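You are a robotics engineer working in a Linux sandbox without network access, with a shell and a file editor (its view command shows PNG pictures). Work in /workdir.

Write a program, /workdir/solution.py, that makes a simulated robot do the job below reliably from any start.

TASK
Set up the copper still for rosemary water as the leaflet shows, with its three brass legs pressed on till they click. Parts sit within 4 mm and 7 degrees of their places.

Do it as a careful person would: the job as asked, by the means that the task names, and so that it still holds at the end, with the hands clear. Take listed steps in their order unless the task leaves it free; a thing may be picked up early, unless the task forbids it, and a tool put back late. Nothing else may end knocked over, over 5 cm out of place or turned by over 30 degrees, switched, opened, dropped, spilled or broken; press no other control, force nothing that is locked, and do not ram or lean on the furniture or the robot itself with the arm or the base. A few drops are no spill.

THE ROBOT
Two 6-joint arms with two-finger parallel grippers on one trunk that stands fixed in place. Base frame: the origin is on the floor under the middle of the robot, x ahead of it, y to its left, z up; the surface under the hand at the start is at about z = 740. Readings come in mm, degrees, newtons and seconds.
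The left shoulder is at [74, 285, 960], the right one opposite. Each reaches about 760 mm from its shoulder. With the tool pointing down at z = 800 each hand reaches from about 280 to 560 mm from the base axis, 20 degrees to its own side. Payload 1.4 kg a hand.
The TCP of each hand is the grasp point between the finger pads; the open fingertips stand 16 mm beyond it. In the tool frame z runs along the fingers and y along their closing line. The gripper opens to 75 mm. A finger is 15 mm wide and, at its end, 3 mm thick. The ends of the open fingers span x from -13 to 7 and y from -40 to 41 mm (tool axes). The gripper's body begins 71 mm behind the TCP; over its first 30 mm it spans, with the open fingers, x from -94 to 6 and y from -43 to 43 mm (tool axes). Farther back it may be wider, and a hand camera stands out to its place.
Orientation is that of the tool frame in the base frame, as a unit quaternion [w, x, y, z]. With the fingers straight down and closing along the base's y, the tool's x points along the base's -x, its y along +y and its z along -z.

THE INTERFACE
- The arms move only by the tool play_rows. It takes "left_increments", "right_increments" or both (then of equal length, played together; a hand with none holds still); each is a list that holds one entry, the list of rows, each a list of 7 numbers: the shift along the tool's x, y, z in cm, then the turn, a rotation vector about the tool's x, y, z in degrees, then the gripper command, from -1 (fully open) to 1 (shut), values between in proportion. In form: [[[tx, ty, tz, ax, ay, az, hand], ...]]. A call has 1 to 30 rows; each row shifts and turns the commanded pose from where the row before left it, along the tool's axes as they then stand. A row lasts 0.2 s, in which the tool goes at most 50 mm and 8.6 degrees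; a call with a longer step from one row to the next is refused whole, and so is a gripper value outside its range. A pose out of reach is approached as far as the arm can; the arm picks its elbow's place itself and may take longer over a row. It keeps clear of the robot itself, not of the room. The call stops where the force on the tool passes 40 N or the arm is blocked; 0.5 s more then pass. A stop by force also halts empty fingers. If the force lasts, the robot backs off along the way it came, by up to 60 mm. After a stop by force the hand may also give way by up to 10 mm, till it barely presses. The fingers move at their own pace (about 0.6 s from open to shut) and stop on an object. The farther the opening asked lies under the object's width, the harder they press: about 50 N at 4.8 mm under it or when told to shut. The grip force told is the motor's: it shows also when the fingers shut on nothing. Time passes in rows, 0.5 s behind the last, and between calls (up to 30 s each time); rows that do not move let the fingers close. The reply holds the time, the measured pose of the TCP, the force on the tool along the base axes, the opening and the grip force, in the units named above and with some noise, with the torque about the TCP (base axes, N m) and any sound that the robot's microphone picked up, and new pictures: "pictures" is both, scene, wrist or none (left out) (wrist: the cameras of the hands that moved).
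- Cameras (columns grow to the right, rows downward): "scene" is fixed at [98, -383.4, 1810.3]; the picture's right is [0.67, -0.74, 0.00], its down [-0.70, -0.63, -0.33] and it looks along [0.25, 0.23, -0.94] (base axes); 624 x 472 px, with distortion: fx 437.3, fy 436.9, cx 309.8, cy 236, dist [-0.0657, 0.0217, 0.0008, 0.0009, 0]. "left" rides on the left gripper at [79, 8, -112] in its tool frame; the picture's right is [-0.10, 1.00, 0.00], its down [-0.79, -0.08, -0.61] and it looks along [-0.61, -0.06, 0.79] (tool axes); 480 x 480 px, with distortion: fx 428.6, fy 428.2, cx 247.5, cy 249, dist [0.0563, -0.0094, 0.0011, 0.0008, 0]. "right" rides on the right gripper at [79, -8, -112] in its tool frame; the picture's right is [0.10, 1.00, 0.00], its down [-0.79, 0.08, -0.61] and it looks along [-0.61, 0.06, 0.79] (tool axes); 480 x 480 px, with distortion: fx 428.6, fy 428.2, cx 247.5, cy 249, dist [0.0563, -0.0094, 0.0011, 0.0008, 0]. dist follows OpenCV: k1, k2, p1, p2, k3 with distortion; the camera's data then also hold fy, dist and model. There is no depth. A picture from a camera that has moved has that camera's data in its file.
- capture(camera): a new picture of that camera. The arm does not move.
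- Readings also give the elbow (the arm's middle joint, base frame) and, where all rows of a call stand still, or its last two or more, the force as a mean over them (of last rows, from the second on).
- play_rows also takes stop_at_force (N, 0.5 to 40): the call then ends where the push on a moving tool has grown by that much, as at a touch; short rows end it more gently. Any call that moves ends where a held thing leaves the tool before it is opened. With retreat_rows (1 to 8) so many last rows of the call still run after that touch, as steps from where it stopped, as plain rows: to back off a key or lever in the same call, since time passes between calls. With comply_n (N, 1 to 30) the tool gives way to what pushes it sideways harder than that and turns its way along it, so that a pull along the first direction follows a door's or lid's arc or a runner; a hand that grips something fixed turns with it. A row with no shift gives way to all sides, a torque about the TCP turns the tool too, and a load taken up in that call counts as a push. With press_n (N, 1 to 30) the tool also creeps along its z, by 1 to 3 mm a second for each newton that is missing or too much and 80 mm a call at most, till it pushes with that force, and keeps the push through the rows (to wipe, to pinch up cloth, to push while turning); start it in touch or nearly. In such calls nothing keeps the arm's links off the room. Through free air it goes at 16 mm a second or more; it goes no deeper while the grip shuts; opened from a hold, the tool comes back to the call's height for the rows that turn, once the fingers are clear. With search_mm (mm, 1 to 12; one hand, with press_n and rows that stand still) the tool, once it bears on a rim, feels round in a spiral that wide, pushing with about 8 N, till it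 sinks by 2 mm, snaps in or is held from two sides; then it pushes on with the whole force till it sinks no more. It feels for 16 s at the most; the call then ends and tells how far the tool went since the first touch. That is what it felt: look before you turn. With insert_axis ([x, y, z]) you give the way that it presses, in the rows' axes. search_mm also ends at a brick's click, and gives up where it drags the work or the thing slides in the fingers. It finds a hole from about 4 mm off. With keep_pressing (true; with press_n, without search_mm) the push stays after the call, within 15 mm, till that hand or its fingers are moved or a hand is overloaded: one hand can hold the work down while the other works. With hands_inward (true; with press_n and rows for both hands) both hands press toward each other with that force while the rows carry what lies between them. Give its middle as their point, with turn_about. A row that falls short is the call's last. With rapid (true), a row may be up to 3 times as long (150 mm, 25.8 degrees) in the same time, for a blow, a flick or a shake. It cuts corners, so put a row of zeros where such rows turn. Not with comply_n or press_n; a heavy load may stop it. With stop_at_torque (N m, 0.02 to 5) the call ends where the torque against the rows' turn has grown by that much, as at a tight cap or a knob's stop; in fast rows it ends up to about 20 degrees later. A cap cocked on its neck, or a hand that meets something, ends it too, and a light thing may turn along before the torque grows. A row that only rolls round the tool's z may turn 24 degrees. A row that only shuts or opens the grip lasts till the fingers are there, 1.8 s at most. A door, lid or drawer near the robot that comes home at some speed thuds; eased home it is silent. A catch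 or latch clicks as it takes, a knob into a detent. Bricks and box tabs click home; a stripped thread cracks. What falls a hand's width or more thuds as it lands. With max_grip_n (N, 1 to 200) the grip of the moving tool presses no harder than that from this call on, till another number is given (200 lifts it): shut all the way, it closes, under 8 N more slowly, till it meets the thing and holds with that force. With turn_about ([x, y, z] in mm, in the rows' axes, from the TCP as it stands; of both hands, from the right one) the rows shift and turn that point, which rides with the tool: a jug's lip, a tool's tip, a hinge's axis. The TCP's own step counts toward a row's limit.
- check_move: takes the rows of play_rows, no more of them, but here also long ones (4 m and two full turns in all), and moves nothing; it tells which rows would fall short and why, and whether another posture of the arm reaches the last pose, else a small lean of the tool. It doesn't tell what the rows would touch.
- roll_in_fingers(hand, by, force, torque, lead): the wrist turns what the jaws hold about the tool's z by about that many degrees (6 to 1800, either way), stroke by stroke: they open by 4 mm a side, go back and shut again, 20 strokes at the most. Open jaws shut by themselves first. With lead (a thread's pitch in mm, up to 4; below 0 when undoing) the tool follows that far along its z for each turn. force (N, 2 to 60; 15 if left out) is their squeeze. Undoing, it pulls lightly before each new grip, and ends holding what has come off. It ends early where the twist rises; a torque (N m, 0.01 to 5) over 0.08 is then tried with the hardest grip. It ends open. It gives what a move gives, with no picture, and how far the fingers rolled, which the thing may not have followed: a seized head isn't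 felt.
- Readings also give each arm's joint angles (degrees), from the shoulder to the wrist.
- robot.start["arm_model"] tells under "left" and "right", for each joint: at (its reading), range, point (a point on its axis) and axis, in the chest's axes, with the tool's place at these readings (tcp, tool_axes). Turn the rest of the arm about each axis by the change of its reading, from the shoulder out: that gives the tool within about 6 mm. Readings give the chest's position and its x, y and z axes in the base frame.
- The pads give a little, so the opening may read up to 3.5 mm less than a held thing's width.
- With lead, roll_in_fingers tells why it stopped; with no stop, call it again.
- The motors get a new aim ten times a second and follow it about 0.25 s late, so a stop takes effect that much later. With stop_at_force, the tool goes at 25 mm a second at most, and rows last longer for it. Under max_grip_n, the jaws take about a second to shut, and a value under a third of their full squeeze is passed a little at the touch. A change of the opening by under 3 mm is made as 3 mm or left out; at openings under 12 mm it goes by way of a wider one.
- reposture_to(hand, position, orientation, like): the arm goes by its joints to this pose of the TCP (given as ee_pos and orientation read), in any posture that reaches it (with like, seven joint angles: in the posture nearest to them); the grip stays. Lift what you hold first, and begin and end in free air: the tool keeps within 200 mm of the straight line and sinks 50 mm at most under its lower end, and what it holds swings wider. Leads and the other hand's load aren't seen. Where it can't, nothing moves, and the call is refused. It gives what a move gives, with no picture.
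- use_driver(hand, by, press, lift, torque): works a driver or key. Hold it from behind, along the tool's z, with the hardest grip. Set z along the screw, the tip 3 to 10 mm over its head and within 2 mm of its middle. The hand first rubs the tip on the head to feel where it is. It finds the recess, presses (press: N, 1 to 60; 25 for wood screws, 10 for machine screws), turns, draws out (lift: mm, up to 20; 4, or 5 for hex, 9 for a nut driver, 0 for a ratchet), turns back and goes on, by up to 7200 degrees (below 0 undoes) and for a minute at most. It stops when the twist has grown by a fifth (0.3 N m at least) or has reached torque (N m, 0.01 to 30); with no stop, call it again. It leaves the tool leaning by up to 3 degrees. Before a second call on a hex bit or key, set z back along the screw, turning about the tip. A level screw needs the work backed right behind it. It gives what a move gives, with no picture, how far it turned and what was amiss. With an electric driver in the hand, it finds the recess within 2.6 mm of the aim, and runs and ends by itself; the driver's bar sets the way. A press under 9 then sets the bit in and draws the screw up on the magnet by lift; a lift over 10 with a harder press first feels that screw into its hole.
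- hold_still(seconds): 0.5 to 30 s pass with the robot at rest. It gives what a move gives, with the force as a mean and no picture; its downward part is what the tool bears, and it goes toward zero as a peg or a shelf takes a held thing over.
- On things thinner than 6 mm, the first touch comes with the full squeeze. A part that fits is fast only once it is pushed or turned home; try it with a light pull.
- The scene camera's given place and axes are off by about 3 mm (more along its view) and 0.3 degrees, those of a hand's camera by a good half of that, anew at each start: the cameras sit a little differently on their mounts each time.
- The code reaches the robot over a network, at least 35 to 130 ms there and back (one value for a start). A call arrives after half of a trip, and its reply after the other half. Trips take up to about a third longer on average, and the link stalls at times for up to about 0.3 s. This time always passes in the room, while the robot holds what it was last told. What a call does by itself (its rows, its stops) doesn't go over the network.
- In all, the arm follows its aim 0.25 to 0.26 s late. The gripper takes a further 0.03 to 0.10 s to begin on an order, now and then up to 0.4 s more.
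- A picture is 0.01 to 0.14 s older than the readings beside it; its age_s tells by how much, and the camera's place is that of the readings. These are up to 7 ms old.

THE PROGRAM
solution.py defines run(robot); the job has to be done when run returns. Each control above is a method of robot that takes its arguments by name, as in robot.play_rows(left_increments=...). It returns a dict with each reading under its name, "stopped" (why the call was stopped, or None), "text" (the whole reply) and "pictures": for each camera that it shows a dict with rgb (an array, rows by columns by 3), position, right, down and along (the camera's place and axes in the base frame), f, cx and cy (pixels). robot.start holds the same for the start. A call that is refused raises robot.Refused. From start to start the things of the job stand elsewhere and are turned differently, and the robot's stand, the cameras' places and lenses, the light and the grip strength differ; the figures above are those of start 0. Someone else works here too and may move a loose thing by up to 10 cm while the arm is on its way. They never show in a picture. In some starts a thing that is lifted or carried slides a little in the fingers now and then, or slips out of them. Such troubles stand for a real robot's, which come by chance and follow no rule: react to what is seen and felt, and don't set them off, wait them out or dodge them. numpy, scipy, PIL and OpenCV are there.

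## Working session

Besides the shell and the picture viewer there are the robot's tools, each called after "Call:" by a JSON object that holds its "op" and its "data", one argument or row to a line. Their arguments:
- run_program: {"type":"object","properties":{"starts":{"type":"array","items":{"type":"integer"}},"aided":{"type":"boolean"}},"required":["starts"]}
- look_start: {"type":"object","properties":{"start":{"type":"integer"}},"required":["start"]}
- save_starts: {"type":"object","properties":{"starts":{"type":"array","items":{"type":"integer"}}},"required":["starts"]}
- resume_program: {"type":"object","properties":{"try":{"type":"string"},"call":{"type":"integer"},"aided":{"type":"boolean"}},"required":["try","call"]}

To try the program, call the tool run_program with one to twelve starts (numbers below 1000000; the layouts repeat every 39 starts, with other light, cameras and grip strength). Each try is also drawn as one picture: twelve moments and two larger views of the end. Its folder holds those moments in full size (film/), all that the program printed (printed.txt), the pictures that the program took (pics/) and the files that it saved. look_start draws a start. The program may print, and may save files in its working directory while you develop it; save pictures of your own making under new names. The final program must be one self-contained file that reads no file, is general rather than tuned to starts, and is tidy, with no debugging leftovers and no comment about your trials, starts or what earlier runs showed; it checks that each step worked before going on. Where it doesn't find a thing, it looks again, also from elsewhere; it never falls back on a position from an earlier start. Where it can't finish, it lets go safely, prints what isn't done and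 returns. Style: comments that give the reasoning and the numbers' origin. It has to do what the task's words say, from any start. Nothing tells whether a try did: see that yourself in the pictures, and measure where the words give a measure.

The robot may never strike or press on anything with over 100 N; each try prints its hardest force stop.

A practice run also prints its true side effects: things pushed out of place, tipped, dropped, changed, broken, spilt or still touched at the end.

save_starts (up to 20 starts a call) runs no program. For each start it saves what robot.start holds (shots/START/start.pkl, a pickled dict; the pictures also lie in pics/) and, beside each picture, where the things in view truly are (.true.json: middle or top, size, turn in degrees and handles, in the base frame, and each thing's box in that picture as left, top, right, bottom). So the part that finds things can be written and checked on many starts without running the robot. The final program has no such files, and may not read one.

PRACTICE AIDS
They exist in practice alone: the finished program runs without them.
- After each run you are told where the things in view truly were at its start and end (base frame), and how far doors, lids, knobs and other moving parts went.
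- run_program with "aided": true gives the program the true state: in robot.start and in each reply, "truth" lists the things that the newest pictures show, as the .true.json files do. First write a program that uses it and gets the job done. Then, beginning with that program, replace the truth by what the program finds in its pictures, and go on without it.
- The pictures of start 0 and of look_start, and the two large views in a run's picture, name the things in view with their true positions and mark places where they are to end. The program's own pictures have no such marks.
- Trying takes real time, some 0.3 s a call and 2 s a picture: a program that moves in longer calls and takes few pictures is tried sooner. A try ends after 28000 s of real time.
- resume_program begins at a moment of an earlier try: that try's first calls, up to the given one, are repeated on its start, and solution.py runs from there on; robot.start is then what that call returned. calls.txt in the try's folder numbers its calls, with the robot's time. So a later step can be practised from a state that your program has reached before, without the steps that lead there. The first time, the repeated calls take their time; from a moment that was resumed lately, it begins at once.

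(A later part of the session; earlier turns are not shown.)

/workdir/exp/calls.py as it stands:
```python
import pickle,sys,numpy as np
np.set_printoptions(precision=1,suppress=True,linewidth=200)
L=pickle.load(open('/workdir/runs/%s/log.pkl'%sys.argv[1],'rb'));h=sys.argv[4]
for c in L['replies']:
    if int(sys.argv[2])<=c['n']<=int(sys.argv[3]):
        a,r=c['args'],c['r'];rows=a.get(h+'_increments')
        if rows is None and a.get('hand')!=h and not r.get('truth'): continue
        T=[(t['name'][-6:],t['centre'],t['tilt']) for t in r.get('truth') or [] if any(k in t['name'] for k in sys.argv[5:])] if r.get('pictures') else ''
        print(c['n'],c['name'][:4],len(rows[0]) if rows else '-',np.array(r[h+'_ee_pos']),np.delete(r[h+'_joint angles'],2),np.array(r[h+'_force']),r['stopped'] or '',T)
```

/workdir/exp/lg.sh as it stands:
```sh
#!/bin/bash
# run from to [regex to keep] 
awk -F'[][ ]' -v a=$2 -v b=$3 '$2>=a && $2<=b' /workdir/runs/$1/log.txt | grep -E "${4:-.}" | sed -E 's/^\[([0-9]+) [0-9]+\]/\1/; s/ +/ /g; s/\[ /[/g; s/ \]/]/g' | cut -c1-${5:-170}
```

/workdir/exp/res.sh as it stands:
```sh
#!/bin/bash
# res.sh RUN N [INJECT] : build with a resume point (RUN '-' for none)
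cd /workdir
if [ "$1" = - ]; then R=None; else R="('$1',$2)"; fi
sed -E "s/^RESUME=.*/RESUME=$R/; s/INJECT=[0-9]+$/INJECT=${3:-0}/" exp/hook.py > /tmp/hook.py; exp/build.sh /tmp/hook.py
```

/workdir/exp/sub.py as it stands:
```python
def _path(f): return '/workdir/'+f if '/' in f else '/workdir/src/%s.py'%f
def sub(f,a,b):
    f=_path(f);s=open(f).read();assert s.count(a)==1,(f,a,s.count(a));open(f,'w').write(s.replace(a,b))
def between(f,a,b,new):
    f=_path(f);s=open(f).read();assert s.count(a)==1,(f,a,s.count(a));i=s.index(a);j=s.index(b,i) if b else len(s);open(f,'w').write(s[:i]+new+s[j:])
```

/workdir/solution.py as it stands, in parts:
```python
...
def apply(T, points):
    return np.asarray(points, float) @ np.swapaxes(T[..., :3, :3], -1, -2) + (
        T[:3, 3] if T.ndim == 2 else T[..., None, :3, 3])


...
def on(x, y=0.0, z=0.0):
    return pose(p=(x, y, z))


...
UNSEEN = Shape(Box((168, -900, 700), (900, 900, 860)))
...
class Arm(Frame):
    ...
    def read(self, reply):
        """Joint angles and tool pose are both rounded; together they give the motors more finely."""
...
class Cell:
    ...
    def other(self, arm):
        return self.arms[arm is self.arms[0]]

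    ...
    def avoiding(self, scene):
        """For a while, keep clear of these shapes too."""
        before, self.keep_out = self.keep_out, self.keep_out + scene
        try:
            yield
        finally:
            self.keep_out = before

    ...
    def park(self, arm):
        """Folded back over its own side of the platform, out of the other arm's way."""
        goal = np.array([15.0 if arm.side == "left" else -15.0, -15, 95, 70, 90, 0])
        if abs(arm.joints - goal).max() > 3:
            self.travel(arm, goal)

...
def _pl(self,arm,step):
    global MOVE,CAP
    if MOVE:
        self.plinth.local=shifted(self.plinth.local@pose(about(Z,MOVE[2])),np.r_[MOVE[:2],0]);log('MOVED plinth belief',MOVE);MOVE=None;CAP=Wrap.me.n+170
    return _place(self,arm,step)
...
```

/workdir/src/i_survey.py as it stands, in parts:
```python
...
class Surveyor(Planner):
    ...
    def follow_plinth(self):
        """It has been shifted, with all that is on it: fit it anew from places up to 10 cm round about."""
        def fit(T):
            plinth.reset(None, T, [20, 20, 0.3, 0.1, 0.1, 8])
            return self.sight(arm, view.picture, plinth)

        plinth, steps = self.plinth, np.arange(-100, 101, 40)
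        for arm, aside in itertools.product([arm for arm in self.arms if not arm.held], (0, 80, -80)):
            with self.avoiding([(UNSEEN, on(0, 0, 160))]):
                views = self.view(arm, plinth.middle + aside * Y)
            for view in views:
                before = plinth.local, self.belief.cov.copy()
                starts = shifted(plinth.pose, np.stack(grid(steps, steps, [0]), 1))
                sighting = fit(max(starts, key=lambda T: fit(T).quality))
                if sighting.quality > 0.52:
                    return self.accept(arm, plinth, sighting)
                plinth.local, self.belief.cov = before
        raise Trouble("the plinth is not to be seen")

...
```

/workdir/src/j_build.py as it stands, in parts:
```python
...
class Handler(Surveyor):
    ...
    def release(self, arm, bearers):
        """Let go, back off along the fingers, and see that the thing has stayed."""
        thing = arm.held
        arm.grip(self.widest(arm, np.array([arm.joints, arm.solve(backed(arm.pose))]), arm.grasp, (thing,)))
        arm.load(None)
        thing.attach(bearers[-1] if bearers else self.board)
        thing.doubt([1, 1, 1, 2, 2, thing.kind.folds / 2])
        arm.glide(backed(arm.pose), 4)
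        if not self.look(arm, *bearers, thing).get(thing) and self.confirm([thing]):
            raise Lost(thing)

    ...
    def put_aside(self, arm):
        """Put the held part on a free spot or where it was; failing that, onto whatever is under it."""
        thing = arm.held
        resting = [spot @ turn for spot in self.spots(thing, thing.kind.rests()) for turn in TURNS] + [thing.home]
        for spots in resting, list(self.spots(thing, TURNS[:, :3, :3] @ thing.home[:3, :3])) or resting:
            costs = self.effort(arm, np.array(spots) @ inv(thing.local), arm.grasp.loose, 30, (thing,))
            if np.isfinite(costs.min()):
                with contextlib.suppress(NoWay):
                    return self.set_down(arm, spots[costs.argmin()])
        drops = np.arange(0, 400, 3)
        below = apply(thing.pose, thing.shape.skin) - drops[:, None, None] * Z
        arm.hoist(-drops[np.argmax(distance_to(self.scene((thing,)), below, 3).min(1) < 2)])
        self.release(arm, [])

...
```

```bash
cd /workdir && exp/lg.sh 042_start214 262 400 'plinth|TROUBLE|hover|down|seen' 130 | awk '{c[$1]++; if(c[$1]<=2 || $7>0.3 || $6>0.3) print}' | head -90
```

```text
263 see l plinth q 0.11 e 0.17 n 304 chi 3 [0.8 0.5 2.6 0.2 -0.2 -0.]
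263 see l plinth q 0.13 e 0.21 n 338 chi 2 [5. -1.9 -1.6 -0.2 0.1 -0.7]
267 see l plinth q 0.10 e 0.16 n 317 chi 3 [0.3 1.7 0.9 0.2 -0. 0.1]
267 see l plinth q 0.11 e 0.18 n 377 chi 4 [-10.1 -5.1 -0.7 -0.1 0. 0.2]
270 see r plinth q 0.07 e 0.14 n 23 chi 0 [-0.1 0.1 0.1 0. 0. -0.]
271 see l plinth q 0.12 e 0.18 n 233 chi 2 [-0.2 0.9 -0.5 0. 0.1 0.1]
271 see l plinth q 0.13 e 0.19 n 240 chi 2 [3.2 -0.8 -1.1 -0.1 0.1 -1.9]
277 see r plinth q 0.09 e 0.17 n 24 chi 1 [0.2 0.6 0.4 0.1 -0. -0.]
278 see l plinth q 0.09 e 0.14 n 240 chi 1 [0.2 -0.4 -0.4 -0. 0. -0.]
278 see l plinth q 0.12 e 0.17 n 245 chi 2 [2.1 -3.8 -1. -0.1 0.1 -0.6]
279 TROUBLE the plinth is not where it was
287 see l plinth q 0.03 e 0.05 n 536 chi 2 [0.6 0.6 0.9 0.1 -0.1 -0.]
287 see l plinth q 0.05 e 0.08 n 534 chi 8 [5.2 -3.1 -0.3 -0. 0. 7.7]
291 see l plinth q 0.13 e 0.18 n 497 chi 2 [0.8 -0.7 -0.1 -0.1 -0. -0.1]
291 see l plinth q 0.14 e 0.18 n 504 chi 10 [-1.4 -18.4 -0.8 -0.1 0.1 0.9]
295 see l plinth q 0.04 e 0.08 n 512 chi 4 [1. -1. 1.2 -0.1 -0.1 -0.1]
295 see l plinth q 0.07 e 0.13 n 513 chi 4 [7.6 3.2 0.1 -0. 0.1 3.2]
299 see r plinth q 0.03 e 0.06 n 58 chi 0 [-0.1 0.2 0.2 0. 0. -0.]
305 see l plinth q 0.11 e 0.18 n 434 chi 2 [-0.4 -0. -1.1 -0.1 0.2 0.]
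305 see l plinth q 0.11 e 0.18 n 415 chi 3 [-1.3 5.6 -0.4 0. 0.1 3.]
309 see l plinth q 0.15 e 0.21 n 468 chi 1 [0. 0.3 -0.2 0. 0.1 0.]
309 see l plinth q 0.16 e 0.22 n 471 chi 4 [2.9 -8.5 -1.2 -0.2 0.1 1.7]
322 see r plinth q 0.06 e 0.15 n 25 chi 1 [0.4 -0.4 -0.7 -0.1 -0.1 -0.]
323 see l plinth q 0.15 e 0.19 n 293 chi 1 [0.3 -0. 0.4 -0. 0. -0.]
323 see l plinth q 0.16 e 0.21 n 267 chi 8 [-10.4 3. -1.6 -0.1 0.2 -3.1]
324 TROUBLE the plinth is not where it was
333 see l plinth q 0.03 e 0.06 n 537 chi 1 [0.5 0.7 0.6 0.1 -0.1 0.]
333 see l plinth q 0.05 e 0.08 n 550 chi 6 [2.7 -12.1 0.6 0. -0.1 2.7]
336 see l plinth q 0.11 e 0.17 n 512 chi 1 [0.4 0.1 0.2 -0. -0.1 0.]
336 see l plinth q 0.13 e 0.20 n 514 chi 4 [8. -4.4 0.2 0. -0. 3.2]
340 see l plinth q 0.05 e 0.08 n 510 chi 8 [1.3 -1.3 1.7 -0. -0.2 -0.1]
340 see l plinth q 0.07 e 0.12 n 508 chi 4 [5.4 -6.6 -0.6 0. 0.1 3.7]
344 see r plinth q 0.02 e 0.06 n 33 chi 0 [-0.2 0.4 0.4 0.1 0. 0.]
349 see l plinth q 0.09 e 0.16 n 463 chi 1 [0.1 -0.6 -0.2 -0.1 0.1 -0.]
349 see l plinth q 0.11 e 0.19 n 459 chi 43 [-18.1 6.1 -4.9 -0.4 0.5 -7.6]
353 see l plinth q 0.15 e 0.21 n 459 chi 1 [-0.3 0.4 -0.2 0. 0.1 0.]
353 see l plinth q 0.14 e 0.19 n 464 chi 3 [6. -2.7 -1.3 -0.1 0.2 1.1]
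366 see r plinth q 0.06 e 0.19 n 15 chi 0 [0. -0.2 -0.2 -0. -0. -0.]
367 see l plinth q 0.14 e 0.19 n 300 chi 1 [0.2 -0.8 -0. -0.1 0. -0.1]
367 see l plinth q 0.17 e 0.21 n 302 chi 3 [5.6 -4.1 -0.9 -0.1 0.1 2.4]
367 hover boiler [3.44 0.58 6.73] 3.23 2.48 [2.77 10.38 0.66] [1, 2, 3]
385 see r plinth q 0.06 e 0.16 n 24 chi 0 [-0.2 -0.1 -0. -0. 0. 0.]
386 see l plinth q 0.14 e 0.19 n 306 chi 2 [-0.1 -0.5 -0.5 -0.1 0.1 -0.]
386 see l plinth q 0.16 e 0.23 n 292 chi 19 [-17. 5.4 -1.7 -0.2 0.1 -6.8]
391 TROUBLE the right arm stopped: out of reach
```

```bash
cd /workdir && grep -n "UNSEEN" -B1 -A1 src/c_parts.py; cat exp/st.py; python exp/calls.py 042_start214 372 392 right | cut -c1-170;  python exp/calls.py 042_start214 362 364 left | cut -c1-170;  exp/lg.sh 042_start214 366 400 . 150
```

```text
123-# Until the table has been seen, the hands keep above the tallest part and over the near half.
124:UNSEEN = Shape(Box((168, -900, 700), (900, 900, 860)))
125-FAR_HALF = Shape(Box((530, -900, 700), (900, 900, 1020)), Box((0, -900, 700), (900, -600, 1500)))
import pickle,sys,json,glob,time,os
def state(run,n):
    global C
    class R: Refused=Exception
    Wrap.me=R();Wrap.me.n=n;Wrap.me.last={}
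    C=CELL[0]=Un(open('/workdir/runs/%s/state_%d.pkl'%(run,n),'rb')).load();return C
for f in sorted(glob.glob('/workdir/src/*.py')): exec(compile(open(f).read(),f,'exec'))
exec(open('/workdir/exp/hook.py').read().replace("open('log.txt','w')","open('/dev/null','w')"))
372 play 4 [471.  -39.9 866.3] [ 34.6  23.8 116.   -9.9  98.8   8.2] [ 1.1  0.  -1.8]  
373 play 3 [469.9 -38.4 865.8] [ 34.6  23.8 116.   -9.8  98.1   7.4] [-3.2 -2.2 -2. ]  
374 play 4 [471.4 -40.4 866.5] [ 34.7  23.8 116.   -9.8  99.7   9.8] [-0.7 -1.1 -2.6]  
375 play 3 [472.3 -42.7 866.1] [ 34.7  23.8 116.   -9.8  99.6   6.5] [-0.2 -0.9 -1.8]  
376 play 4 [471.3 -40.2 866.2] [ 34.7  23.8 116.   -9.8  99.5   8.9] [-1.   0.2 -1.9]  
377 play 3 [472.  -42.  866.2] [ 34.7  23.8 116.   -9.8  99.4   6.1] [-0.3  0.5 -1.8]  
378 play 4 [471.  -40.  866.2] [ 34.8  23.8 116.   -9.8  99.3   8.4] [-0.2  0.1 -2. ]  
379 play 3 [470.6 -39.5 866.1] [ 34.8  23.8 116.   -9.8  99.1   8.1] [-0.2  0.3 -1.2]  
380 play 4 [471.6 -41.1 866.2] [ 34.7  23.8 115.9  -9.7 100.4  10.6] [-2.6 -1.6 -1.6]  
381 play 3 [472.4 -43.  866.6] [ 34.8  23.8 116.   -9.7 100.3   7.7] [ 1.1  0.  -2.3]  
382 play 4 [471.5 -40.9 866.4] [ 34.8  23.8 116.   -9.8 100.3  10.1] [ 0.3 -0.6 -1.7]  
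383 play 2 [471.8 -40.5 867.8] [ 34.9  23.7 115.6  -9.3 100.4  10.1] [ 0.1 -0.8 -4.6]  
384 play 6 [473.3 -38.7 852.8] [ 35.   26.1 116.3 -12.4 100.5  10.1] [ 1.  -0.2  0.4]  
385 play 1 [473.3 -38.7 852.8] [ 35.   26.1 116.3 -12.4 100.5  10.1] [-0.1 -1.   1.1]  []
387 play 5 [474.4 -40.  867. ] [ 34.6  24.2 115.4  -9.8 100.    9.7] [-0.6 -0.5 -4.3]  
388 play 20 [543.1   2.3 941.3] [ 34.6  33.7  82.2  13.9 102.9  16.3] [-4.1 -2.8 -3.1]  
389 play 11 [502.  122.2 907.5] [43.5 44.7 71.5 12.7 89.7  0.9] [-3.5 -3.4 -2. ]  
390 play 8 [501.4 122.5 885.8] [43.6 46.2 73.9  9.1 89.7  0.9] [-0.1  0.1  0.2]  
366 see r plinth q 0.06 e 0.19 n 15 chi 0 [0. -0.2 -0.2 -0. -0. -0.]
366 see r boiler q 0.81 e 0.81 n 296 chi 36 [-0.7 4.1 6.7 1.3 0. -0.]
366 see r boiler q 0.80 e 0.81 n 296 chi 3 [-0.7 4.1 6.8 1.3 0. -0.]
367 see l plinth q 0.14 e 0.19 n 300 chi 1 [0.2 -0.8 -0. -0.1 0. -0.1]
367 see l plinth q 0.17 e 0.21 n 302 chi 3 [5.6 -4.1 -0.9 -0.1 0.1 2.4]
367 see l boiler q 0.74 e 0.75 n 249 chi 2 [0.5 0.6 1.1 0.2 -0.1 -0.]
367 hover boiler [3.44 0.58 6.73] 3.23 2.48 [2.77 10.38 0.66] [1, 2, 3]
385 see r plinth q 0.06 e 0.16 n 24 chi 0 [-0.2 -0.1 -0. -0. 0. 0.]
385 see r boiler q 0.80 e 0.81 n 296 chi 0 [0. 0.1 -0. -0. 0. 0.1]
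386 see l plinth q 0.14 e 0.19 n 306 chi 2 [-0.1 -0.5 -0.5 -0.1 0.1 -0.]
386 see l plinth q 0.16 e 0.23 n 292 chi 19 [-17. 5.4 -1.7 -0.2 0.1 -6.8]
386 see l boiler q 0.74 e 0.74 n 248 chi 1 [-0.1 0.5 0.4 0.1 -0. 0.]
391 TROUBLE the right arm stopped: out of reach
398 Traceback (most recent call last):
398 END cpu 11 rss 173 18 plint at [485. -105. 764.] T0; board at [404. -33. 754.] T0; drip at [337. -405. 767.] T1; leg at [382. -225. 798.] T1; leg 
```

```bash
cd /workdir && cat > /tmp/e1.py <<'EOF'
exec(open('/workdir/exp/sub.py').read())
sub('src/i_survey.py','''        plinth, steps = self.plinth, np.arange(-100, 101, 40)
        for arm, aside in itertools.product([arm for arm in self.arms if not arm.held], (0, 80, -80)):
            with self.avoiding([(UNSEEN, on(0, 0, 160))]):
''','''        plinth, steps = self.plinth, np.arange(-100, 101, 40)
        top = max(apply(thing.pose, thing.shape.corners)[:, 2].max() for thing in self.placed.values())
        for arm in self.arms:
            self.park(arm)
        for arm, aside in itertools.product([arm for arm in self.arms if not arm.held], (0, 80, -80)):
            with self.avoiding([(UNSEEN, on(0, 0, top - UNSEEN.high[2]))]):
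''')
sub('src/j_build.py','''        thing = arm.held
        resting = ''','''        with contextlib.suppress(NoWay):
            self.park(self.other(arm))
        thing = arm.held
        resting = ''')
EOF
python /tmp/e1.py; grep -n "self.corners\|self.high" src/b_shape.py; exp/res.sh 039_start214 212 && sed -i 's/^MOVE=None/MOVE=(45,-70,8)/' solution.py && python /tmp/names.py solution.py | head
```

```text
33:        self.corners, self.material = np.array(corners, float), material
34:        self.planes = np.unique(ConvexHull(self.corners).equations.round(6), axis=0)
41:        self.low, self.high, self.rounding = np.array(low, float), np.array(high, float), rounding
42:        super().__init__(list(itertools.product(*zip(self.low + rounding / 4, self.high - rounding / 4))), material)
66:        self.corners = np.concatenate([self.points] + [hull.corners for hull in self.hulls])
67:        self.low, self.high = self.corners.min(0), self.corners.max(0)
68:        self.centre = (self.low + self.high) / 2
69:        self.radius = norm(self.corners - self.centre).max() + 1
166:        near = np.flatnonzero(np.all((points > self.low - reach) & (points < self.high + reach), 1))
2599 solution.py
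unused globals ['LEG', 'run']
never read {'__getattr__', 'persistent_load', '__len__', 'persistent_id'}
unknown attrs {'reshape'}
```

Call:
{"op": "resume_program", "data": {
  "try": "039_start214",
  "call": 212
}}

```text
start 214: the program ran to its end; ended at 954 s after 185 calls; force stops 0; side effects: st bottle is still touched; picture: runs/043_start214/film.png
truly, at the start (base frame, mm): still plinth middle [443.0, -40.0, 764.0], turned -90.0 degrees; copper boiler middle [503.0, 182.0, 783.0], turned -90.0 degrees; red seal middle [388.0, 185.0, 753.0], turned -90.0 degrees; copper column middle [448.0, 389.0, 771.0], turned 15.0 degrees; herb basket middle [296.0, 192.0, 780.0], turned -90.0 degrees; red seal middle [560.0, 321.0, 753.0], turned -62.0 degrees; copper dome middle [449.0, 299.0, 779.0], turned 170.0 degrees; blue bottle middle [251.0, -263.0, 775.0], turned 4.0 degrees; drip cone middle [339.0, -410.0, 764.0], turned 149.0 degrees; cooler cradle middle [500.0, -272.0, 756.0], turned -90.0 degrees; copper cooler middle [533.0, -451.0, 776.0], turned 141.0 degrees; copper coil middle [398.0, -455.0, 787.0], turned 80.0 degrees; arched pipe middle [303.0, -40.0, 785.0], turned -90.0 degrees; dial thermometer middle [318.0, -467.0, 755.0], turned -123.0 degrees; brass leg middle [383.0, -230.0, 798.0], turned -90.0 degrees; brass leg middle [383.0, -276.0, 798.0], turned -90.0 degrees
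truly, at the end (base frame, mm): still plinth middle [443.0, -40.0, 764.0], turned -90.0 degrees; copper boiler middle [443.0, 27.0, 803.0], turned -174.0 degrees; red seal middle [388.0, 185.0, 753.0], turned -90.0 degrees; copper column middle [448.0, 389.0, 771.0], turned 15.0 degrees; herb basket middle [296.0, 192.0, 780.0], turned -90.0 degrees; red seal middle [560.0, 321.0, 753.0], turned -62.0 degrees; copper dome middle [449.0, 299.0, 779.0], turned 170.0 degrees; blue bottle middle [443.0, -105.0, 795.0], turned 43.0 degrees; drip cone middle [339.0, -410.0, 764.0], turned 149.0 degrees; cooler cradle middle [500.0, -272.0, 756.0], turned -90.0 degrees; copper cooler middle [533.0, -451.0, 776.0], turned 141.0 degrees; copper coil middle [398.0, -455.0, 787.0], turned 80.0 degrees; arched pipe middle [303.0, -40.0, 785.0], turned -90.0 degrees; dial thermometer middle [318.0, -467.0, 755.0], turned -123.0 degrees; brass leg middle [383.0, -230.0, 798.0], turned -90.0 degrees; brass leg middle [383.0, -276.0, 798.0], turned -90.0 degrees
boiler: the boiler cannot be seated as it is held
  at 235
boiler: the plinth is not where it was
  at 281
boiler: no clear way for the right arm
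  at 313
FAILED bottle RuntimeError('dev cap')
```

```bash
cd /workdir && cat src/a_kin.py src/c_parts.py
```

```text
"""Sets up the copper still as its leaflet shows.

The arms are soft and read their pose some millimetres and degrees wrong, while the fits leave about
one millimetre. So everything is done by sight: a model of each part is fitted to its edges in the hand
cameras' pictures, and one filter keeps the parts' poses together with the arms' own errors.

1. Find the plinth, calibrate both arms on it, then find the board and the sixteen parts.
2. For each step of the leaflet choose a hand and a grasp, look again and fetch the part, and lower it
   into its seat while the other hand watches from the side. A leg is pressed until it clicks.
3. A step counts only when its part is seen to sit. What was moved or has dropped is searched for anew.
"""
import collections
import contextlib
import functools
import itertools

import cv2
import numpy as np
from scipy.linalg import block_diag
from scipy.optimize import lsq_linear
from scipy.sparse.csgraph import dijkstra
from scipy.spatial import ConvexHull, cKDTree
from scipy.spatial.transform import Rotation

# ----------------------------------------------------------------------------------------------
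# Poses are 4x4 matrices (mm) and angles are degrees. A "step" is a shift and a rotation vector
# in a pose's own axes, as in the robot's rows.
# ----------------------------------------------------------------------------------------------
X, Y, Z = np.eye(3)
RAD = np.pi / 180
DOWN = np.diag([-1.0, 1, -1])       # the tool with its fingers down, closing along the base's y


def norm(v):
    return np.sqrt(np.sum(np.square(v), -1))


def unit(v):
    return v / np.maximum(norm(v), 1e-9)[..., None]


def angle(a, b):
    return np.degrees(np.arccos(np.clip(np.sum(unit(a) * unit(b), -1), -1, 1)))


def skew(v):
    return np.array([[0, -v[2], v[1]], [v[2], 0, -v[0]], [-v[1], v[0], 0]])


def rot(vector):
    return Rotation.from_rotvec(vector, degrees=True).as_matrix()


def about(axis, degrees):
    a, K = np.asarray(degrees, float)[..., None, None] * RAD, skew(axis)
    return np.eye(3) + np.sin(a) * K + (1 - np.cos(a)) * (K @ K)


def swing(a, b):
    """The shortest turn that takes direction a to direction b."""
    axis = np.cross(a, b)
    if norm(axis) < 1e-9:
        axis = np.cross(a, X if abs(unit(a)[0]) < 0.9 else Y)
    return rot(unit(axis) * angle(a, b))


def pose(R=np.eye(3), p=(0, 0, 0)):
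    R, p = np.asarray(R, float), np.asarray(p, float)
    T = np.zeros(np.broadcast_shapes(R.shape[:-2], p.shape[:-1]) + (4, 4))
    T[..., :3, :3], T[..., :3, 3], T[..., 3, 3] = R, p, 1
    return T


def inv(T):
    R = np.swapaxes(T[..., :3, :3], -1, -2)
    return pose(R, -(R @ T[..., :3, 3:])[..., 0])


def apply(T, points):
    return np.asarray(points, float) @ np.swapaxes(T[..., :3, :3], -1, -2) + (
        T[:3, 3] if T.ndim == 2 else T[..., None, :3, 3])


def shifted(T, by):
    return pose(T[..., :3, :3], T[..., :3, 3] + by)


def stepped(T, step):
    return T @ pose(rot(step[..., 3:]), step[..., :3])


def gap(A, B):
    """The step that takes A to B."""
    T = inv(A) @ B
    return np.concatenate([T[..., :3, 3], Rotation.from_matrix(T[..., :3, :3]).as_rotvec(degrees=True)], -1)


def adjoint(T):
    """Turns a small step of T into the same motion as a step of the frame that T is given in."""
    R = T[:3, :3]
    return np.block([[R, skew(T[:3, 3]) @ R * RAD], [np.zeros((3, 3)), R]])


def heading(v):
    return np.degrees(np.arctan2(v[..., 1], v[..., 0]))


def direction(azimuth, elevation=0.0):
    a, e = np.broadcast_arrays(np.multiply(azimuth, RAD), np.multiply(elevation, RAD))
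    return np.stack([np.cos(a) * np.cos(e), np.sin(a) * np.cos(e), np.sin(e)], -1)


def grid(*axes):
    """All combinations of the values, one flat array for each axis."""
    return [a.ravel() for a in np.meshgrid(*axes, indexing="ij")]


# ----------------------------------------------------------------------------------------------
# The arm, from its shoulder. These figures are robot.start["arm_model"] turned to the readings
# HOME. The two arms are alike but for the sense of joints 1, 5 and 6; the code counts as the
# right arm does, and leaves out the idle third entry of the readings.
# ----------------------------------------------------------------------------------------------
HOME = np.array([0.0, 0, 90, 90, 90, 0])
POINTS = np.array([[0.0, 0, 0], [20, 0, 0], [20, 0, 264], [265, 0, 324], [265, 0, 250], [265, 0, 250]])
AXES = np.array([Z, Y, Y, Y, -X, -Z])
TCP_HOME = pose(DOWN, [221, 0, 83.7])
SHOULDER = {"left": pose(p=[60, 300, 960]), "right": pose(p=[60, -300, 960])}
LOW = np.array([-140.0, -88, 19, -88, 2, -118])         # the elbow goes on to 2, but is straight at 14
HIGH = np.array([140.0, 118, 175, 88, 178, 118])


def forward(q):
    """The tool's pose at joint angles q, and each joint's point and axis."""
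    T, points, axes = pose(p=np.zeros(q.shape[:-1] + (3,))), [], []
    for j in range(6):
        points.append(T[..., :3, :3] @ POINTS[j] + T[..., :3, 3])
        axes.append(T[..., :3, :3] @ AXES[j])
        R = about(AXES[j], q[..., j] - HOME[j])
        T = T @ pose(R, POINTS[j] - R @ POINTS[j])
    return T @ TCP_HOME, np.stack(points, -2), np.stack(axes, -2)


def twists(q):
    """Column j is the step of the shoulder's frame that moves the tool as a degree of joint j does."""
    _, points, axes = forward(q)
    return np.c_[np.cross(points, axes) * RAD, axes].T


def inverse(T):
    """Joint angles (elbow up) for tool poses T; nan where out of reach.

    Joints 2 to 4 are parallel and the axes of 5 and 6 meet, so that point lies in the upright
    plane through the shoulder, which gives joint 1; the rest is a triangle in that plane."""
    R = T[..., :3, :3]
    wrist = T[..., :3, 3] + R @ (DOWN @ (POINTS[5] - TCP_HOME[:3, 3]))
    q1 = np.arctan2(wrist[..., 1], wrist[..., 0])
    out = direction(q1 / RAD)
    lateral = np.einsum("...i,...ij->...j", np.cross(Z, out), R)
    q5 = np.arccos(np.clip(lateral[..., 2], -1, 1))
    q6 = np.arctan2(lateral[..., 0], lateral[..., 1])
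    pitch = np.arctan2(-np.sum(R[..., 2] * out, -1), -R[..., 2, 2])
    drop, upper, fore = POINTS[3, 2] - POINTS[4, 2], POINTS[2, 2], POINTS[3] - POINTS[2]
    r = np.sum(wrist * out, -1) + drop * np.sin(pitch) - POINTS[1, 0]
    z = wrist[..., 2] + drop * np.cos(pitch)
    cosine = (r * r + z * z - upper ** 2 - fore @ fore) / (2 * upper * norm(fore))
    bend = np.arccos(np.where(abs(cosine) <= 1, cosine, np.nan))
    q2 = np.arctan2(r, z) - np.arctan2(norm(fore) * np.sin(bend), upper + norm(fore) * np.cos(bend))
    q3 = bend + np.arctan2(fore[2], fore[0])
    q = np.degrees(np.stack([q1, q2, q3, pitch + np.pi - q2 - q3, q5, q6], -1))
    return (q + 180) % 360 - 180


def gravity_torques(q):
    """N m about each joint, for masses (kg) guessed from the links' sizes; only the trend matters."""
    T, points, axes = forward(q)
    torques = np.zeros(q.shape)
    for mass, at, last in ((1.5, points[..., 1:3, :].mean(-2), 1), (1.0, points[..., 2:4, :].mean(-2), 2),
                           (0.5, points[..., 3, :], 2), (0.4, points[..., 4, :], 3),
                           (0.9, points[..., 4, :] + 70 * T[..., :3, 2], 5)):
        moment = np.cross(at[..., None, :] - points, -Z) * mass * 9.81e-3
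        torques += np.sum(moment * axes, -1) * (np.arange(6) <= last)
    return torques


# ----------------------------------------------------------------------------------------------
# The kit. Each part's frame has its origin under its middle and z up as it sits in the still.
# Overall sizes are the kit's; the profiles were fitted to close pictures of the parts.
# ----------------------------------------------------------------------------------------------
class Kind:
    """grips: zones for the pads, best first: lowest and highest z, width, distance from the axis.
    folds: in how many turns about z it looks alike (0: round). lies: its axis' tilts when lying."""

    def __init__(self, name, pieces, grips=(), folds=0, lies=(), squeeze=30, stands=True):
        self.name, self.shape, self.grips = name, Shape(*pieces), grips
        self.folds, self.lies, self.squeeze, self.stands = folds, lies, squeeze, stands
        materials = [*self.shape.material, *(hull.material for hull in self.shape.hulls)]
        self.colours = {STEEL if material == MIRROR else material for material in materials} - {OTHER}

    def attitudes(self):
        """The turns in which it may rest, close enough together for its edges to take over."""
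        step = min(20, 1200 / self.shape.radius)
        yaws = [np.arange(0, 360 / self.folds, step) if self.folds else [0]] + [
            np.arange(0, 360, step) if tilt < 180 else [0] for tilt in self.lies]
        return np.concatenate([about(Z, yaw) @ about(X, tilt) for yaw, tilt in zip(yaws, (0, *self.lies))])

    def rests(self):
        """The turns in which it is put down."""
        return [np.eye(3)] * self.stands + [
            about(Z, yaw) @ about(X, tilt) for tilt in self.lies[:1] for yaw in range(0, 360, 45)]

    def rest(self, T):
        """Of the tilts at which it may rest, the nearest to that of a pose."""
        return min((0, *self.lies), key=lambda tilt: abs(angle(T[:3, 2], Z) - tilt))

    def lowest(self, R):
        return (self.shape.corners @ R[2]).min()


def on(x, y=0.0, z=0.0):
    return pose(p=(x, y, z))


def gloom(radius, low, high):
    """Fills a deep hollow, where nothing has its own colour or can be made out."""
    return Lathe((0, low, OTHER), (radius, low), (radius, high), (0, high), plain=True, trust=0)


TABLE_TOP, BOARD_TOP = 740, 748
BIG_RING, SMALL_RING = on(-68, 0, 20), on(66, 0, 20)
PINS = [pose(p=46 * direction(a)) for a in (0, 120, 240)]
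ARCH = np.array([(-67, 0, 20), (-67, 0, 34), (-65.3, 0, 40.5), (-60.5, 0, 45.3), (-54, 0, 47)])
ARCH = np.r_[ARCH, ARCH[::-1] * [-1, 1, 1]]

PLINTH = Kind("plinth", [
    Box((-135, -64.8, 0), (135, 64.8, 19.8), WOOD, 2.8),
    Lathe((45.5, 0, WOOD), (45.5, 7, STEEL), (42.4, 7), (41.1, 4, WOOD), (41.1, 0), at=BIG_RING),
    Lathe((21.5, 0, WOOD), (21.5, 7, STEEL), (18.9, 7), (17.9, 4.8, WOOD), (17.9, 0), at=SMALL_RING),
    *[Lathe((3.5, 0, WOOD), (3.5, 10.4, STEEL), (2.9, 12), (0, 12), at=SMALL_RING @ pin) for pin in PINS]], folds=1)
# On the board: rings that hold the pipe, the cone, the thermometer and the coil, and pegs for the legs.
HOLDERS = Shape(*[Lathe((outer, 8, MAT), (outer, top), (inner, top), (inner, 8), at=on(x, y), trust=0.3)
                  for x, y, inner, outer, top in ((-105, 67, 4.5, 8.5, 20), (-105, -67, 4.5, 8.5, 20),
                                                  (-110, -265, 6, 11, 20), (-100, -340, 3.5, 8.5, 21),
                                                  (0, -350, 5, 10, 27))],
                *[Lathe((3.5, 8, MAT), (3.5, 20), (0, 20), at=on(-25, y), trust=0) for y in (-190, -236, -282)])
BOARD = Kind("board", [Box((-160, -400, 0), (160, 400, 8), MAT, 1.5), *HOLDERS.lathes], folds=1)
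BOILER = Kind("boiler", [Lathe(
    (0, 0, COPPER), (39.2, 0), (40.1, 1), (40.1, 7.2), (42, 12), (44.8, 17), (46.4, 22), (46.7, 28), (45.3, 34),
    (42.5, 40), (36.5, 46), (25.1, 54), (25.1, 70), (23, 70), (22.3, 53), (43, 28), (38, 3), (0, 3))],
    [(57, 70, 50, 0)], squeeze=40)
BOTTLE = Kind("bottle", [Lathe(
    (0, 0, BLUE), (15.6, 0), (16.8, 1.2), (16.8, 33.6), (9, 41.2), (9, 54), (6, 54), (6, 42), (0, 42))],
    [(43.5, 54, 18, 0), (15, 33, 34, 0)], lies=(90,))
SEAL = Kind("seal", [Lathe((25.7, 0, RED), (29, 0), (29, 11), (22, 11), (22, 8), (25.7, 8), (25.7, 0))],
            [(5, 11, 8, 25)], squeeze=15)
CONE = Kind("drip cone", [Lathe(
    (0, 0, WHITE), (4.2, 0), (5.2, 1), (5.2, 11), (7.8, 11), (14.3, 22), (15.9, 27), (15.9, 33), (13.8, 33),
    (11.5, 23), (2.5, 13), (0, 13))], [(23, 33, 32, 0)], lies=(88, 67, 180), squeeze=20, stands=False)
COLUMN = Kind("column", [Lathe(
    (17.4, 0, BRASS), (20, 0), (21.2, 1.2), (21.2, 12, COPPER), (25, 12), (25, 24.2), (25.8, 25.4), (25, 26.6),
    (25, 42.3), (25.8, 43.5), (25, 44.7), (25, 62), (22.9, 62), (22.3, 12, BRASS), (17.4, 12), (17.4, 0)),
    gloom(22, 14, 50)],
    [(42, 62, 50, 0), (24, 44, 50, 0)], lies=(90, 180))
BASKET = Kind("herb basket", [Lathe(
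    (0, 0, MIRROR), (19.4, 0), (20.6, 1.2), (20.6, 28.4, STEEL), (18.1, 28.4), (18.1, 22, HERB), (3, 22, OTHER),
    (3, 48.8, BLACK), (6, 48.8), (6, 63), (4.8, 64), (0, 64))], [(52, 64, 12, 0), (8, 28, 41, 0)], lies=(90, 112))
DOME = Kind("dome", [Lathe(
    (0, 44, COPPER), (17.5, 12, BRASS), (17.5, 0), (20, 0), (21.2, 1.2), (21.2, 12, COPPER), (25.2, 12), (27.2, 17),
    (28.8, 23), (28.2, 29), (25.8, 35), (21.3, 40), (11, 45), (8.6, 47.5), (8, 50, BRASS), (8, 62), (6.3, 62),
    (4.6, 60, COPPER), (4.6, 52), (0, 52))], [(51, 62, 16, 0), (16, 34, 58, 0)], lies=(125, 72))
LEG = Kind("leg", [Lathe(
    (0, 13, BRASS), (4.2, 13), (4.2, 1.5), (5.5, 0), (7, 0), (7, 92), (4, 92), (4, 99), (2.2, 101), (0, 101))],
    [(70, 92, 14, 0), (42, 64, 14, 0), (14, 36, 14, 0)], lies=(90,), squeeze=60)
CRADLE = Kind("cradle", [
    Lathe((8.2, 0, BLACK), (40.4, 0), (40.4, 5), (34.5, 5), (34.5, 17), (31.9, 17), (30.6, 15), (30.6, 5), (8.2, 5),
          (8.2, 0)),
    *[Lathe((4.8, 0, BLACK), (9, 0), (9, 7), (4.8, 7), (4.8, 0), at=pin) for pin in PINS]],
    [(9, 17, 69, 0), (10, 17, 5, 32)], folds=3)
COOLER = Kind("cooler", [Lathe(
    (4.6, 0, COPPER), (28.4, 0), (29.6, 1.2), (29.6, 56), (30.7, 58), (29.7, 60), (26.7, 60), (26.7, 3), (4.6, 3),
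    (4.6, 0))], [(40, 60, 60, 0), (22, 42, 60, 0)], lies=(90, 180))
COIL = Kind("coil", [
    Lathe((0, 0, COPPER), (3.1, 0), (4.1, 1), (4.1, 18, BRASS), (14.1, 18), (14.1, 23.2), (0, 23.2)),
    Lathe((14, 25.5, COPPER), (19.8, 25.5), (21.8, 29.5), (21.8, 64), (19.8, 68), (14, 68), (14, 25.5),
          plain=True, trust=0.15),
    Lathe((4.9, 66, COPPER), (4.9, 79.7, BRASS), (8, 79.7), (8, 93), (6.3, 93), (4.5, 91, COPPER), (4.5, 83), (0, 83))],
    [(80, 93, 16, 0), (38, 60, 44, 0)], lies=(90,), stands=False)
PIPE = Kind("pipe", [
    *[rod(a, b, 5.3, COPPER) for a, b in zip(ARCH, ARCH[1:])],
    Lathe((7, 49, BRASS), (7, 68), (4.6, 68), (3.2, 66.5, COPPER), (3.2, 57), (0, 57)),
    *[Lathe((0, 0, BRASS), (2.5, 0), (3.8, 1.5), (3.8, 10.8), (7.4, 10.8), (7.4, 19.8), (0, 19.8), at=on(x))
      for x in (-67, 67)]], [(55, 68, 14, 0)], folds=2, lies=(90,), squeeze=40, stands=False)
THERMOMETER = Kind("thermometer", [Lathe(
    (0, 0, MIRROR), (2.3, 0), (2.3, 13.7), (5.9, 13.7), (5.9, 18.3), (15, 18.3), (15, 28.5),
    (13.4, 30, WHITE), (0, 30))],
    [(19.5, 30, 30, 0)], lies=(90, 55, 180), squeeze=20, stands=False)

# What stands round the board, from the middle of its underside: table, wall, shelves, a cloth, and
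# the wedge that the leaning leaflet stays within however it is turned.
TABLE_SHAPE = Shape(Box((-215, -665, -30), (640, 550, 0), TABLE), rod((385, -550, 0), (385, -550, 75), 125, OTHER))
AROUND = Shape(Box((-900, -900, 0), (900, -660, 900)), Box((150, 590, 0), (900, 900, 250)),
               Hull([(x, y, z) for x, z in ((182, 0), (335, 270), (600, 0), (600, 270)) for y in (-290, 240)], OTHER))
# The robot's own platform and mast, in the base frame.
STAND = Shape(Box((-120, -452, 793), (166, 452, 861)), rod((0, 0, 860), (0, 0, 1500), 45, OTHER),
              *[rod((60, y, 860), (60, y, 1000), 58, OTHER) for y in (-300, 300)])
# Until the table has been seen, the hands keep above the tallest part and over the near half.
UNSEEN = Shape(Box((168, -900, 700), (900, 900, 860)))
FAR_HALF = Shape(Box((530, -900, 700), (900, 900, 1020)), Box((0, -900, 700), (900, -600, 1500)))


class Step:
    """A part and its seat. Each mate names what bears it, a point of that, and the part's point
    that comes to lie there. It slides `depth` mm into its fit, and is lowered `drop` mm in all."""

    def __init__(self, name, kind, mates, depth, drop=0, clicks=False):
        self.name, self.kind, self.mates, self.depth, self.clicks = name, kind, mates, depth, clicks
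        self.rise = max(depth, drop) + 18


FOOT = (0, 0, 0)
# The leaflet's steps 2 to 13; its first is the plinth, which stands ready.
STEPS = [
    Step("boiler", BOILER, [("plinth", BIG_RING[:3, 3], FOOT)], 7),
    Step("bottle", BOTTLE, [("plinth", SMALL_RING[:3, 3], FOOT)], 7, 12),
    Step("lower seal", SEAL, [("boiler", (0, 0, 62), FOOT)], 8),
    Step("drip cone", CONE, [("bottle", (0, 0, 43), FOOT)], 11),
    Step("column", COLUMN, [("lower seal", (0, 0, -1), FOOT)], 12),
    Step("herb basket", BASKET, [("column", (0, 0, 15), FOOT)], 47),
    Step("upper seal", SEAL, [("column", (0, 0, 54), FOOT)], 8, 22),
    Step("dome", DOME, [("upper seal", (0, 0, -1), FOOT)], 12, 23),
    *[Step(f"leg {i + 1}", LEG, [("plinth", (SMALL_RING @ pin)[:3, 3], FOOT)], 12, clicks=True)
      for i, pin in enumerate(PINS)],
    Step("cradle", CRADLE, [(f"leg {i + 1}", (0, 0, 92), pin[:3, 3]) for i, pin in enumerate(PINS)], 9),
    Step("cooler", COOLER, [("cradle", (0, 0, 5), FOOT)], 12),
    Step("coil", COIL, [("cooler", (0, 0, 4), (0, 0, 18))], 18, 75),
    Step("pipe", PIPE, [("dome", (0, 0, 62), (-67, 0, 10.8)), ("coil", (0, 0, 93), (67, 0, 10.8))], 11),
    Step("thermometer", THERMOMETER, [("pipe", (0, 0, 68), (0, 0, 13.7))], 14)]
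```

```bash
cd /workdir && cat src/h_plan.py
```

```text
# ----------------------------------------------------------------------------------------------
# Choosing hand and grasp. A grasp is a pose of the tool in the part's frame; each is tried at all
# TURNS about the part's axis, where the part is and where it is to go.
# ----------------------------------------------------------------------------------------------
TURNS = pose(about(Z, np.arange(0, 360, 15)))
STANDOFF = 45       # mm back along the fingers, from where a grasp begins and where it ends
PAD = np.array([(x, 0, z) for z in np.arange(-5, 15.1) for x in np.arange(-22, 6.1)
                if np.interp(-z, -FINGER[:, 0], FINGER[:, 1]) <= x])


def backed(tool, by=STANDOFF):
    return tool @ on(0, 0, -by)


class Grasp:
    """The pads reach to the far end of a zone and lie evenly about the part's axis (or its wall)."""
    # Where there is no other way, the hand comes in askew and the pads set the part straight as they shut.
    SKEWS, SKEW_COSTS = (0, -15, 15), np.array([0, 5, 5])

    def __init__(self, kind, zone, pitch, shallow):
        low, top, self.width, self.offset = zone
        self.pitch, self.middle = pitch, (low + top) / 2
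        self.gape = min(self.width + 16, Arm.OPEN)      # 8 mm off each side: several times the arm's error
        self.loose = min(self.width + 9, Arm.OPEN)      # where there is less room
        R = about(Y, -pitch) @ DOWN
        pad = PAD @ R.T
        height = low - pad[:, 2].min() if abs(pitch) <= 100 else top - pad[:, 2].max()
        bearing = pad[abs(pad[:, 2] + height - self.middle) <= (top - low) / 2 + 1e-6]
        tool = pose(R, (-bearing[:, 0].mean() - shallow * np.sign(pitch), 0, height - self.middle))
        self.tools = TURNS @ pose(about(X, np.array(self.SKEWS)), (0, self.offset, self.middle))[:, None] @ tool
        self.fits = np.ones(self.tools.shape[:2], bool)     # by skew and turn: only the pads may touch the part
        for opening, back, skews in ((self.width + 5, 0, 1), (self.gape, 0, 3), (self.gape, 15, 3), (self.gape, 30, 3)):
            balls = hand_balls(round(opening))
            gaps = distance_to([(kind.shape, np.eye(4))], apply(backed(self.tools[:skews], back), balls[:, :3]), 40)
            self.fits[:skews] &= np.all(gaps - balls[:, 3] > np.where(balls[:, 3] < 12, 1, 4), -1)
        self.fits &= self.fits[0]
        # From a little off upright the hand's camera sees the part and its seat best.
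        self.cost = min(abs(pitch - 15), 75) / 50 + 0.7 * (pitch < 0) + 0.7 * kind.grips.index(zone) + shallow / 5


@functools.lru_cache(maxsize=None)
def grasps(kind):
    every = [Grasp(kind, zone, pitch, shallow) for zone in kind.grips
             for pitch in range(-130, 151, 10)
             for shallow in ((0, 5) if abs(pitch) >= 45 and kind.lies else (0,))]
    return [grasp for grasp in every if grasp.fits.any()]


class Planner(Cell):
    def effort(self, arm, tools, opening, rise, without):
        """A cost for each tool pose, also standing off and raised by `rise`; infinite where it cannot be."""
        q = arm.solve(np.stack([tools, backed(tools), shifted(tools, rise * Z)]))
        slack = arm.slack(q).min(0)
        # Near a joint's end, with the elbow straight or with the wrist folded, small corrections fail.
        cost = (np.maximum(20 - slack, 0) / 10 + np.maximum(55 - q[..., 2].min(0), 0) / 20
                + (abs(q[0, :, 4] - 90) / 50) ** 2 + abs(q[0, :, 5]) / 150)
        cost[slack < 5] = np.inf
        floor = self.scene([t for t in self.things if t is not self.board])
        rest = [piece for piece in self.fixed((self.board, *without)) if piece[0] is not TABLE_SHAPE]
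        # The robot keeps clear of its own stand by its readings, not by where the arm truly is.
        stand, read = [(STAND, arm.parent.pose @ inv(SHOULDER[arm.side]))], q - arm.joints + arm.motors
        # Fingertips may graze the floor: a thin thing that lies there leaves them no choice.
        for pieces, weight, graze, keys in ((floor, 2, 2, q[:1]), ([(HOLDERS, self.board.pose)], 2, -1, q[:1]),
                                            (rest, 6, 0, q), (stand, 2, 0, read[:1])):
            for key in keys:
                rows = np.flatnonzero(np.isfinite(cost))
                if len(rows):
                    gaps = self.clearance(arm, key[rows], pieces, opening, reach=15) + graze
                    cost[rows] += np.where(gaps > 0.7, weight / len(keys) / np.maximum(gaps, 0.1), np.inf)
        return cost

    def efforts(self, arm, thing, T, rise, skews=1):
        """The cost of each grasp at each turn, were the thing at T."""
        every = grasps(thing.kind)
        openings = np.array([grasp.loose for grasp in every])
        tools = np.array([grasp.tools[:skews] for grasp in every])
        fits = np.array([grasp.fits[:skews] for grasp in every])
        cost = np.full(fits.shape, np.inf)
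        for opening in set(openings):
            rows = fits & (openings == opening)[:, None, None]
            cost[rows] = self.effort(arm, T @ tools[rows], opening, rise, (thing,))
        return (cost + Grasp.SKEW_COSTS[:skews, None]).min(1) + np.array([grasp.cost for grasp in every])[:, None] / 2

    def floor_at(self, points):
        """The height of what lies under each point: table, board or plinth (from a little within their edges)."""
        on_plinth, on_board = (np.all(abs(apply(inv(thing.pose), points)[..., :2]) < thing.shape.high[:2] - 3, -1)
                               for thing in (self.plinth, self.board))
        return np.where(on_plinth, BOARD_TOP + 20, np.where(on_board, BOARD_TOP, TABLE_TOP))

    def spots(self, thing, turns):
        """Poses on free parts of the board where a thing can be put down in these turns, to be grasped anew."""
        kind = thing.kind
        points = apply(self.board.pose, np.stack(grid(np.arange(-120, 121, 20), np.arange(-360, 361, 20), [30]), 1))
        room = distance_to(self.scene((thing, self.board))[:-1], points, 90) - kind.shape.radius
        room = np.minimum(room, distance_to([(HOLDERS, self.board.pose)], points - 15 * Z, 90) - kind.shape.radius)
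        for _ in range(6):
            best = points[room.argmax()]
            if room.max() < 12:
                break
            room[norm(points - best) < 110] = 0
            for R in turns:
                yield pose(R, np.r_[(best - R @ kind.shape.centre)[:2], BOARD_TOP - kind.lowest(R)])

    def pinches(self, thing):
        """(opening, tool poses) for taking hold of a thing wherever two of its sides are about parallel."""
        yaw = self.random.uniform(0, 360, 4000)
        centres = apply(thing.pose, self.random.uniform(thing.shape.low, thing.shape.high, (len(yaw), 3)))
        lines = centres[:, None] + np.arange(-36, 37)[:, None] * direction(yaw + 90)[:, None]
        gaps, rows = distance_to([(thing.shape, thing.pose)], lines, 5), np.arange(len(yaw))
        first, last = np.argmax(gaps < 0.5, 1), 72 - np.argmax(gaps[:, ::-1] < 0.5, 1)
        # Where a side is square to the line, a point 5 mm farther along that lies 5 mm off the side.
        square = np.minimum(gaps[rows, np.maximum(first - 5, 0)], gaps[rows, np.minimum(last + 5, 72)]) > 4.3
        chosen = np.flatnonzero(square & (first > 4) & (last < 68) & (last - first > 5))[:200]
        rows, pitch = grid(chosen, np.arange(-45, 46, 15))
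        middles = (lines[rows, first[rows]] + lines[rows, last[rows]]) / 2
        tools = backed(pose(about(Z, yaw[rows]) @ about(Y, pitch) @ DOWN, middles), 6)      # the tips go 9 mm beyond
        openings = np.minimum((last - first)[rows] // 8 * 8 + 16, Arm.OPEN)
        return [(opening, tools[openings == opening]) for opening in set(openings)]

    def shifts(self, thing):
        """(arm, opening, the tool's poses one after the other) for getting a thing to where it can be grasped."""
        def feasible(choices):
            for arm, (opening, tools) in itertools.product(self.arms, choices):
                costs = self.effort(arm, tools, opening, 0, ()) + norm(tools[:, :3, 3] - thing.middle) / 50
                yield arm, opening, tools[np.isfinite(costs)], costs[np.isfinite(costs)]

        def clear(moves):       # nothing may come into touch; what it rests on may seem to overlap it
            return np.all(distance_to(others, points + moves, 2) > distance_to(others, points, 2) - 1.5)

        points, ways = apply(thing.pose, thing.shape.surface[::3]), []
        floor = points[:, 2].min()
        others = self.scene((thing, self.board))[:-1] + [(HOLDERS, self.board.pose)]
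        for way, length in itertools.product(direction(np.arange(0, 360, 15)), (40, 80, 120)):
            steps = np.arange(8, length + 1, 8)[:, None, None] * way
            move = length * way + (self.floor_at(thing.middle + length * way) - floor) * Z
            lifts = [lift for lift in (0, 22) if clear(steps + lift * Z)]       # 22 mm clear holders and plinth
            room = distance_to(others, points + move + 3 * Z, 15).min()
            if lifts and room > 1:
                cost = min(self.efforts(arm, thing, shifted(thing.pose, move), 30).min() for arm in self.arms)
                ways += [(cost + length / 120 + lifts[0] / 20 - room / 10, way, move, lifts[0])] * bool(cost < np.inf)
        pinches = list(feasible(self.pinches(thing)))
        yaw, pitch = grid(np.arange(0, 360, 20), (-20, 0, 20))
        for pinched, (_, way, move, lift) in itertools.product((True, False), sorted(ways, key=lambda way: way[0])):
            level, found = move * [1, 1, 0], []
            if pinched:
                choices = pinches
                height = max(lift, move[2]) + 3
                stops = [(lift + 3) * Z, level / 2 + height * Z, level + height * Z, move + 3 * Z]
            else:       # the fingertips (15 mm beyond the TCP) start 10 mm behind the thing, 4 mm over the floor
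                behind = points[points @ way < (points @ way).min() + 4].mean(0) - 12 * way
                pushes = backed(pose(about(Z, yaw) @ about(Y, pitch) @ DOWN, np.r_[behind[:2], floor + 4]), 15)
                choices = [] if lift else feasible([(0, pushes)])
                stops = [share * (level + 10 * way) for share in (0.3, 0.65, 1)]
            for arm, opening, tools, costs in choices:
                for stop in stops * bool(len(tools)):
                    costs = costs + self.effort(arm, shifted(tools, stop), opening, 0, (thing,)) / len(stops)
                found += [(cost, arm, opening, tool) for cost, tool in zip(costs, tools) if np.isfinite(cost)]
            if found:
                _, arm, opening, tool = min(found, key=lambda choice: choice[0])
                yield arm, opening, [tool] + [shifted(tool, stop) for stop in stops]

    def plan(self, thing, seat, rise, shunned=()):
        """The first leg of the cheapest way to the seat: cost, arm, grasp, turn, and the pose to bring it to."""
        alike = len(TURNS) // thing.kind.folds if thing.kind.folds else 1
        every, places, tables = grasps(thing.kind), [thing.pose, seat], []
        for more in ((), self.spots(thing, thing.kind.rests())):
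            places += more
            for i in range(len(tables), len(places)):
                tables.append([self.efforts(arm, thing, places[i], rise if i == 1 else 30, 1 if i else 3)
                               for arm in self.arms])
                for arm, grasp in shunned if i == 0 else ():
                    near = [other.width == grasp.width and abs(other.pitch - grasp.pitch) < 15 for other in every]
                    tables[0][self.arms.index(arm)][near] += 1
            # By place, arm, grasp and class of turns: turns between which the part looks alike count as one.
            costs = np.array(tables).reshape(len(places), 2, len(tables[0][0]), -1, alike).min(3)
            legs = np.array([(start + costs).min((1, 2, 3)) for start in costs]) + 3
            totals, before = dijkstra(np.where(np.isfinite(legs), legs, 0), indices=0, return_predecessors=True)
            if totals[1] < 8:
                break
        if before[1] < 0:
            raise NoWay(f"no hand can bring the {thing.kind.name} to its place")
        goal = 1
        while before[goal]:
            goal = before[goal]
        a, g, c = np.unravel_index((costs[0] + costs[goal]).argmin(), costs[0].shape)
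        turn, end = (c + alike * tables[i][a][g, c::alike].argmin() for i in (0, goal))
        spot = None if goal == 1 else places[goal] @ TURNS[end] @ inv(TURNS[turn])
        return totals[1], self.arms[a], every[g], turn, spot
```

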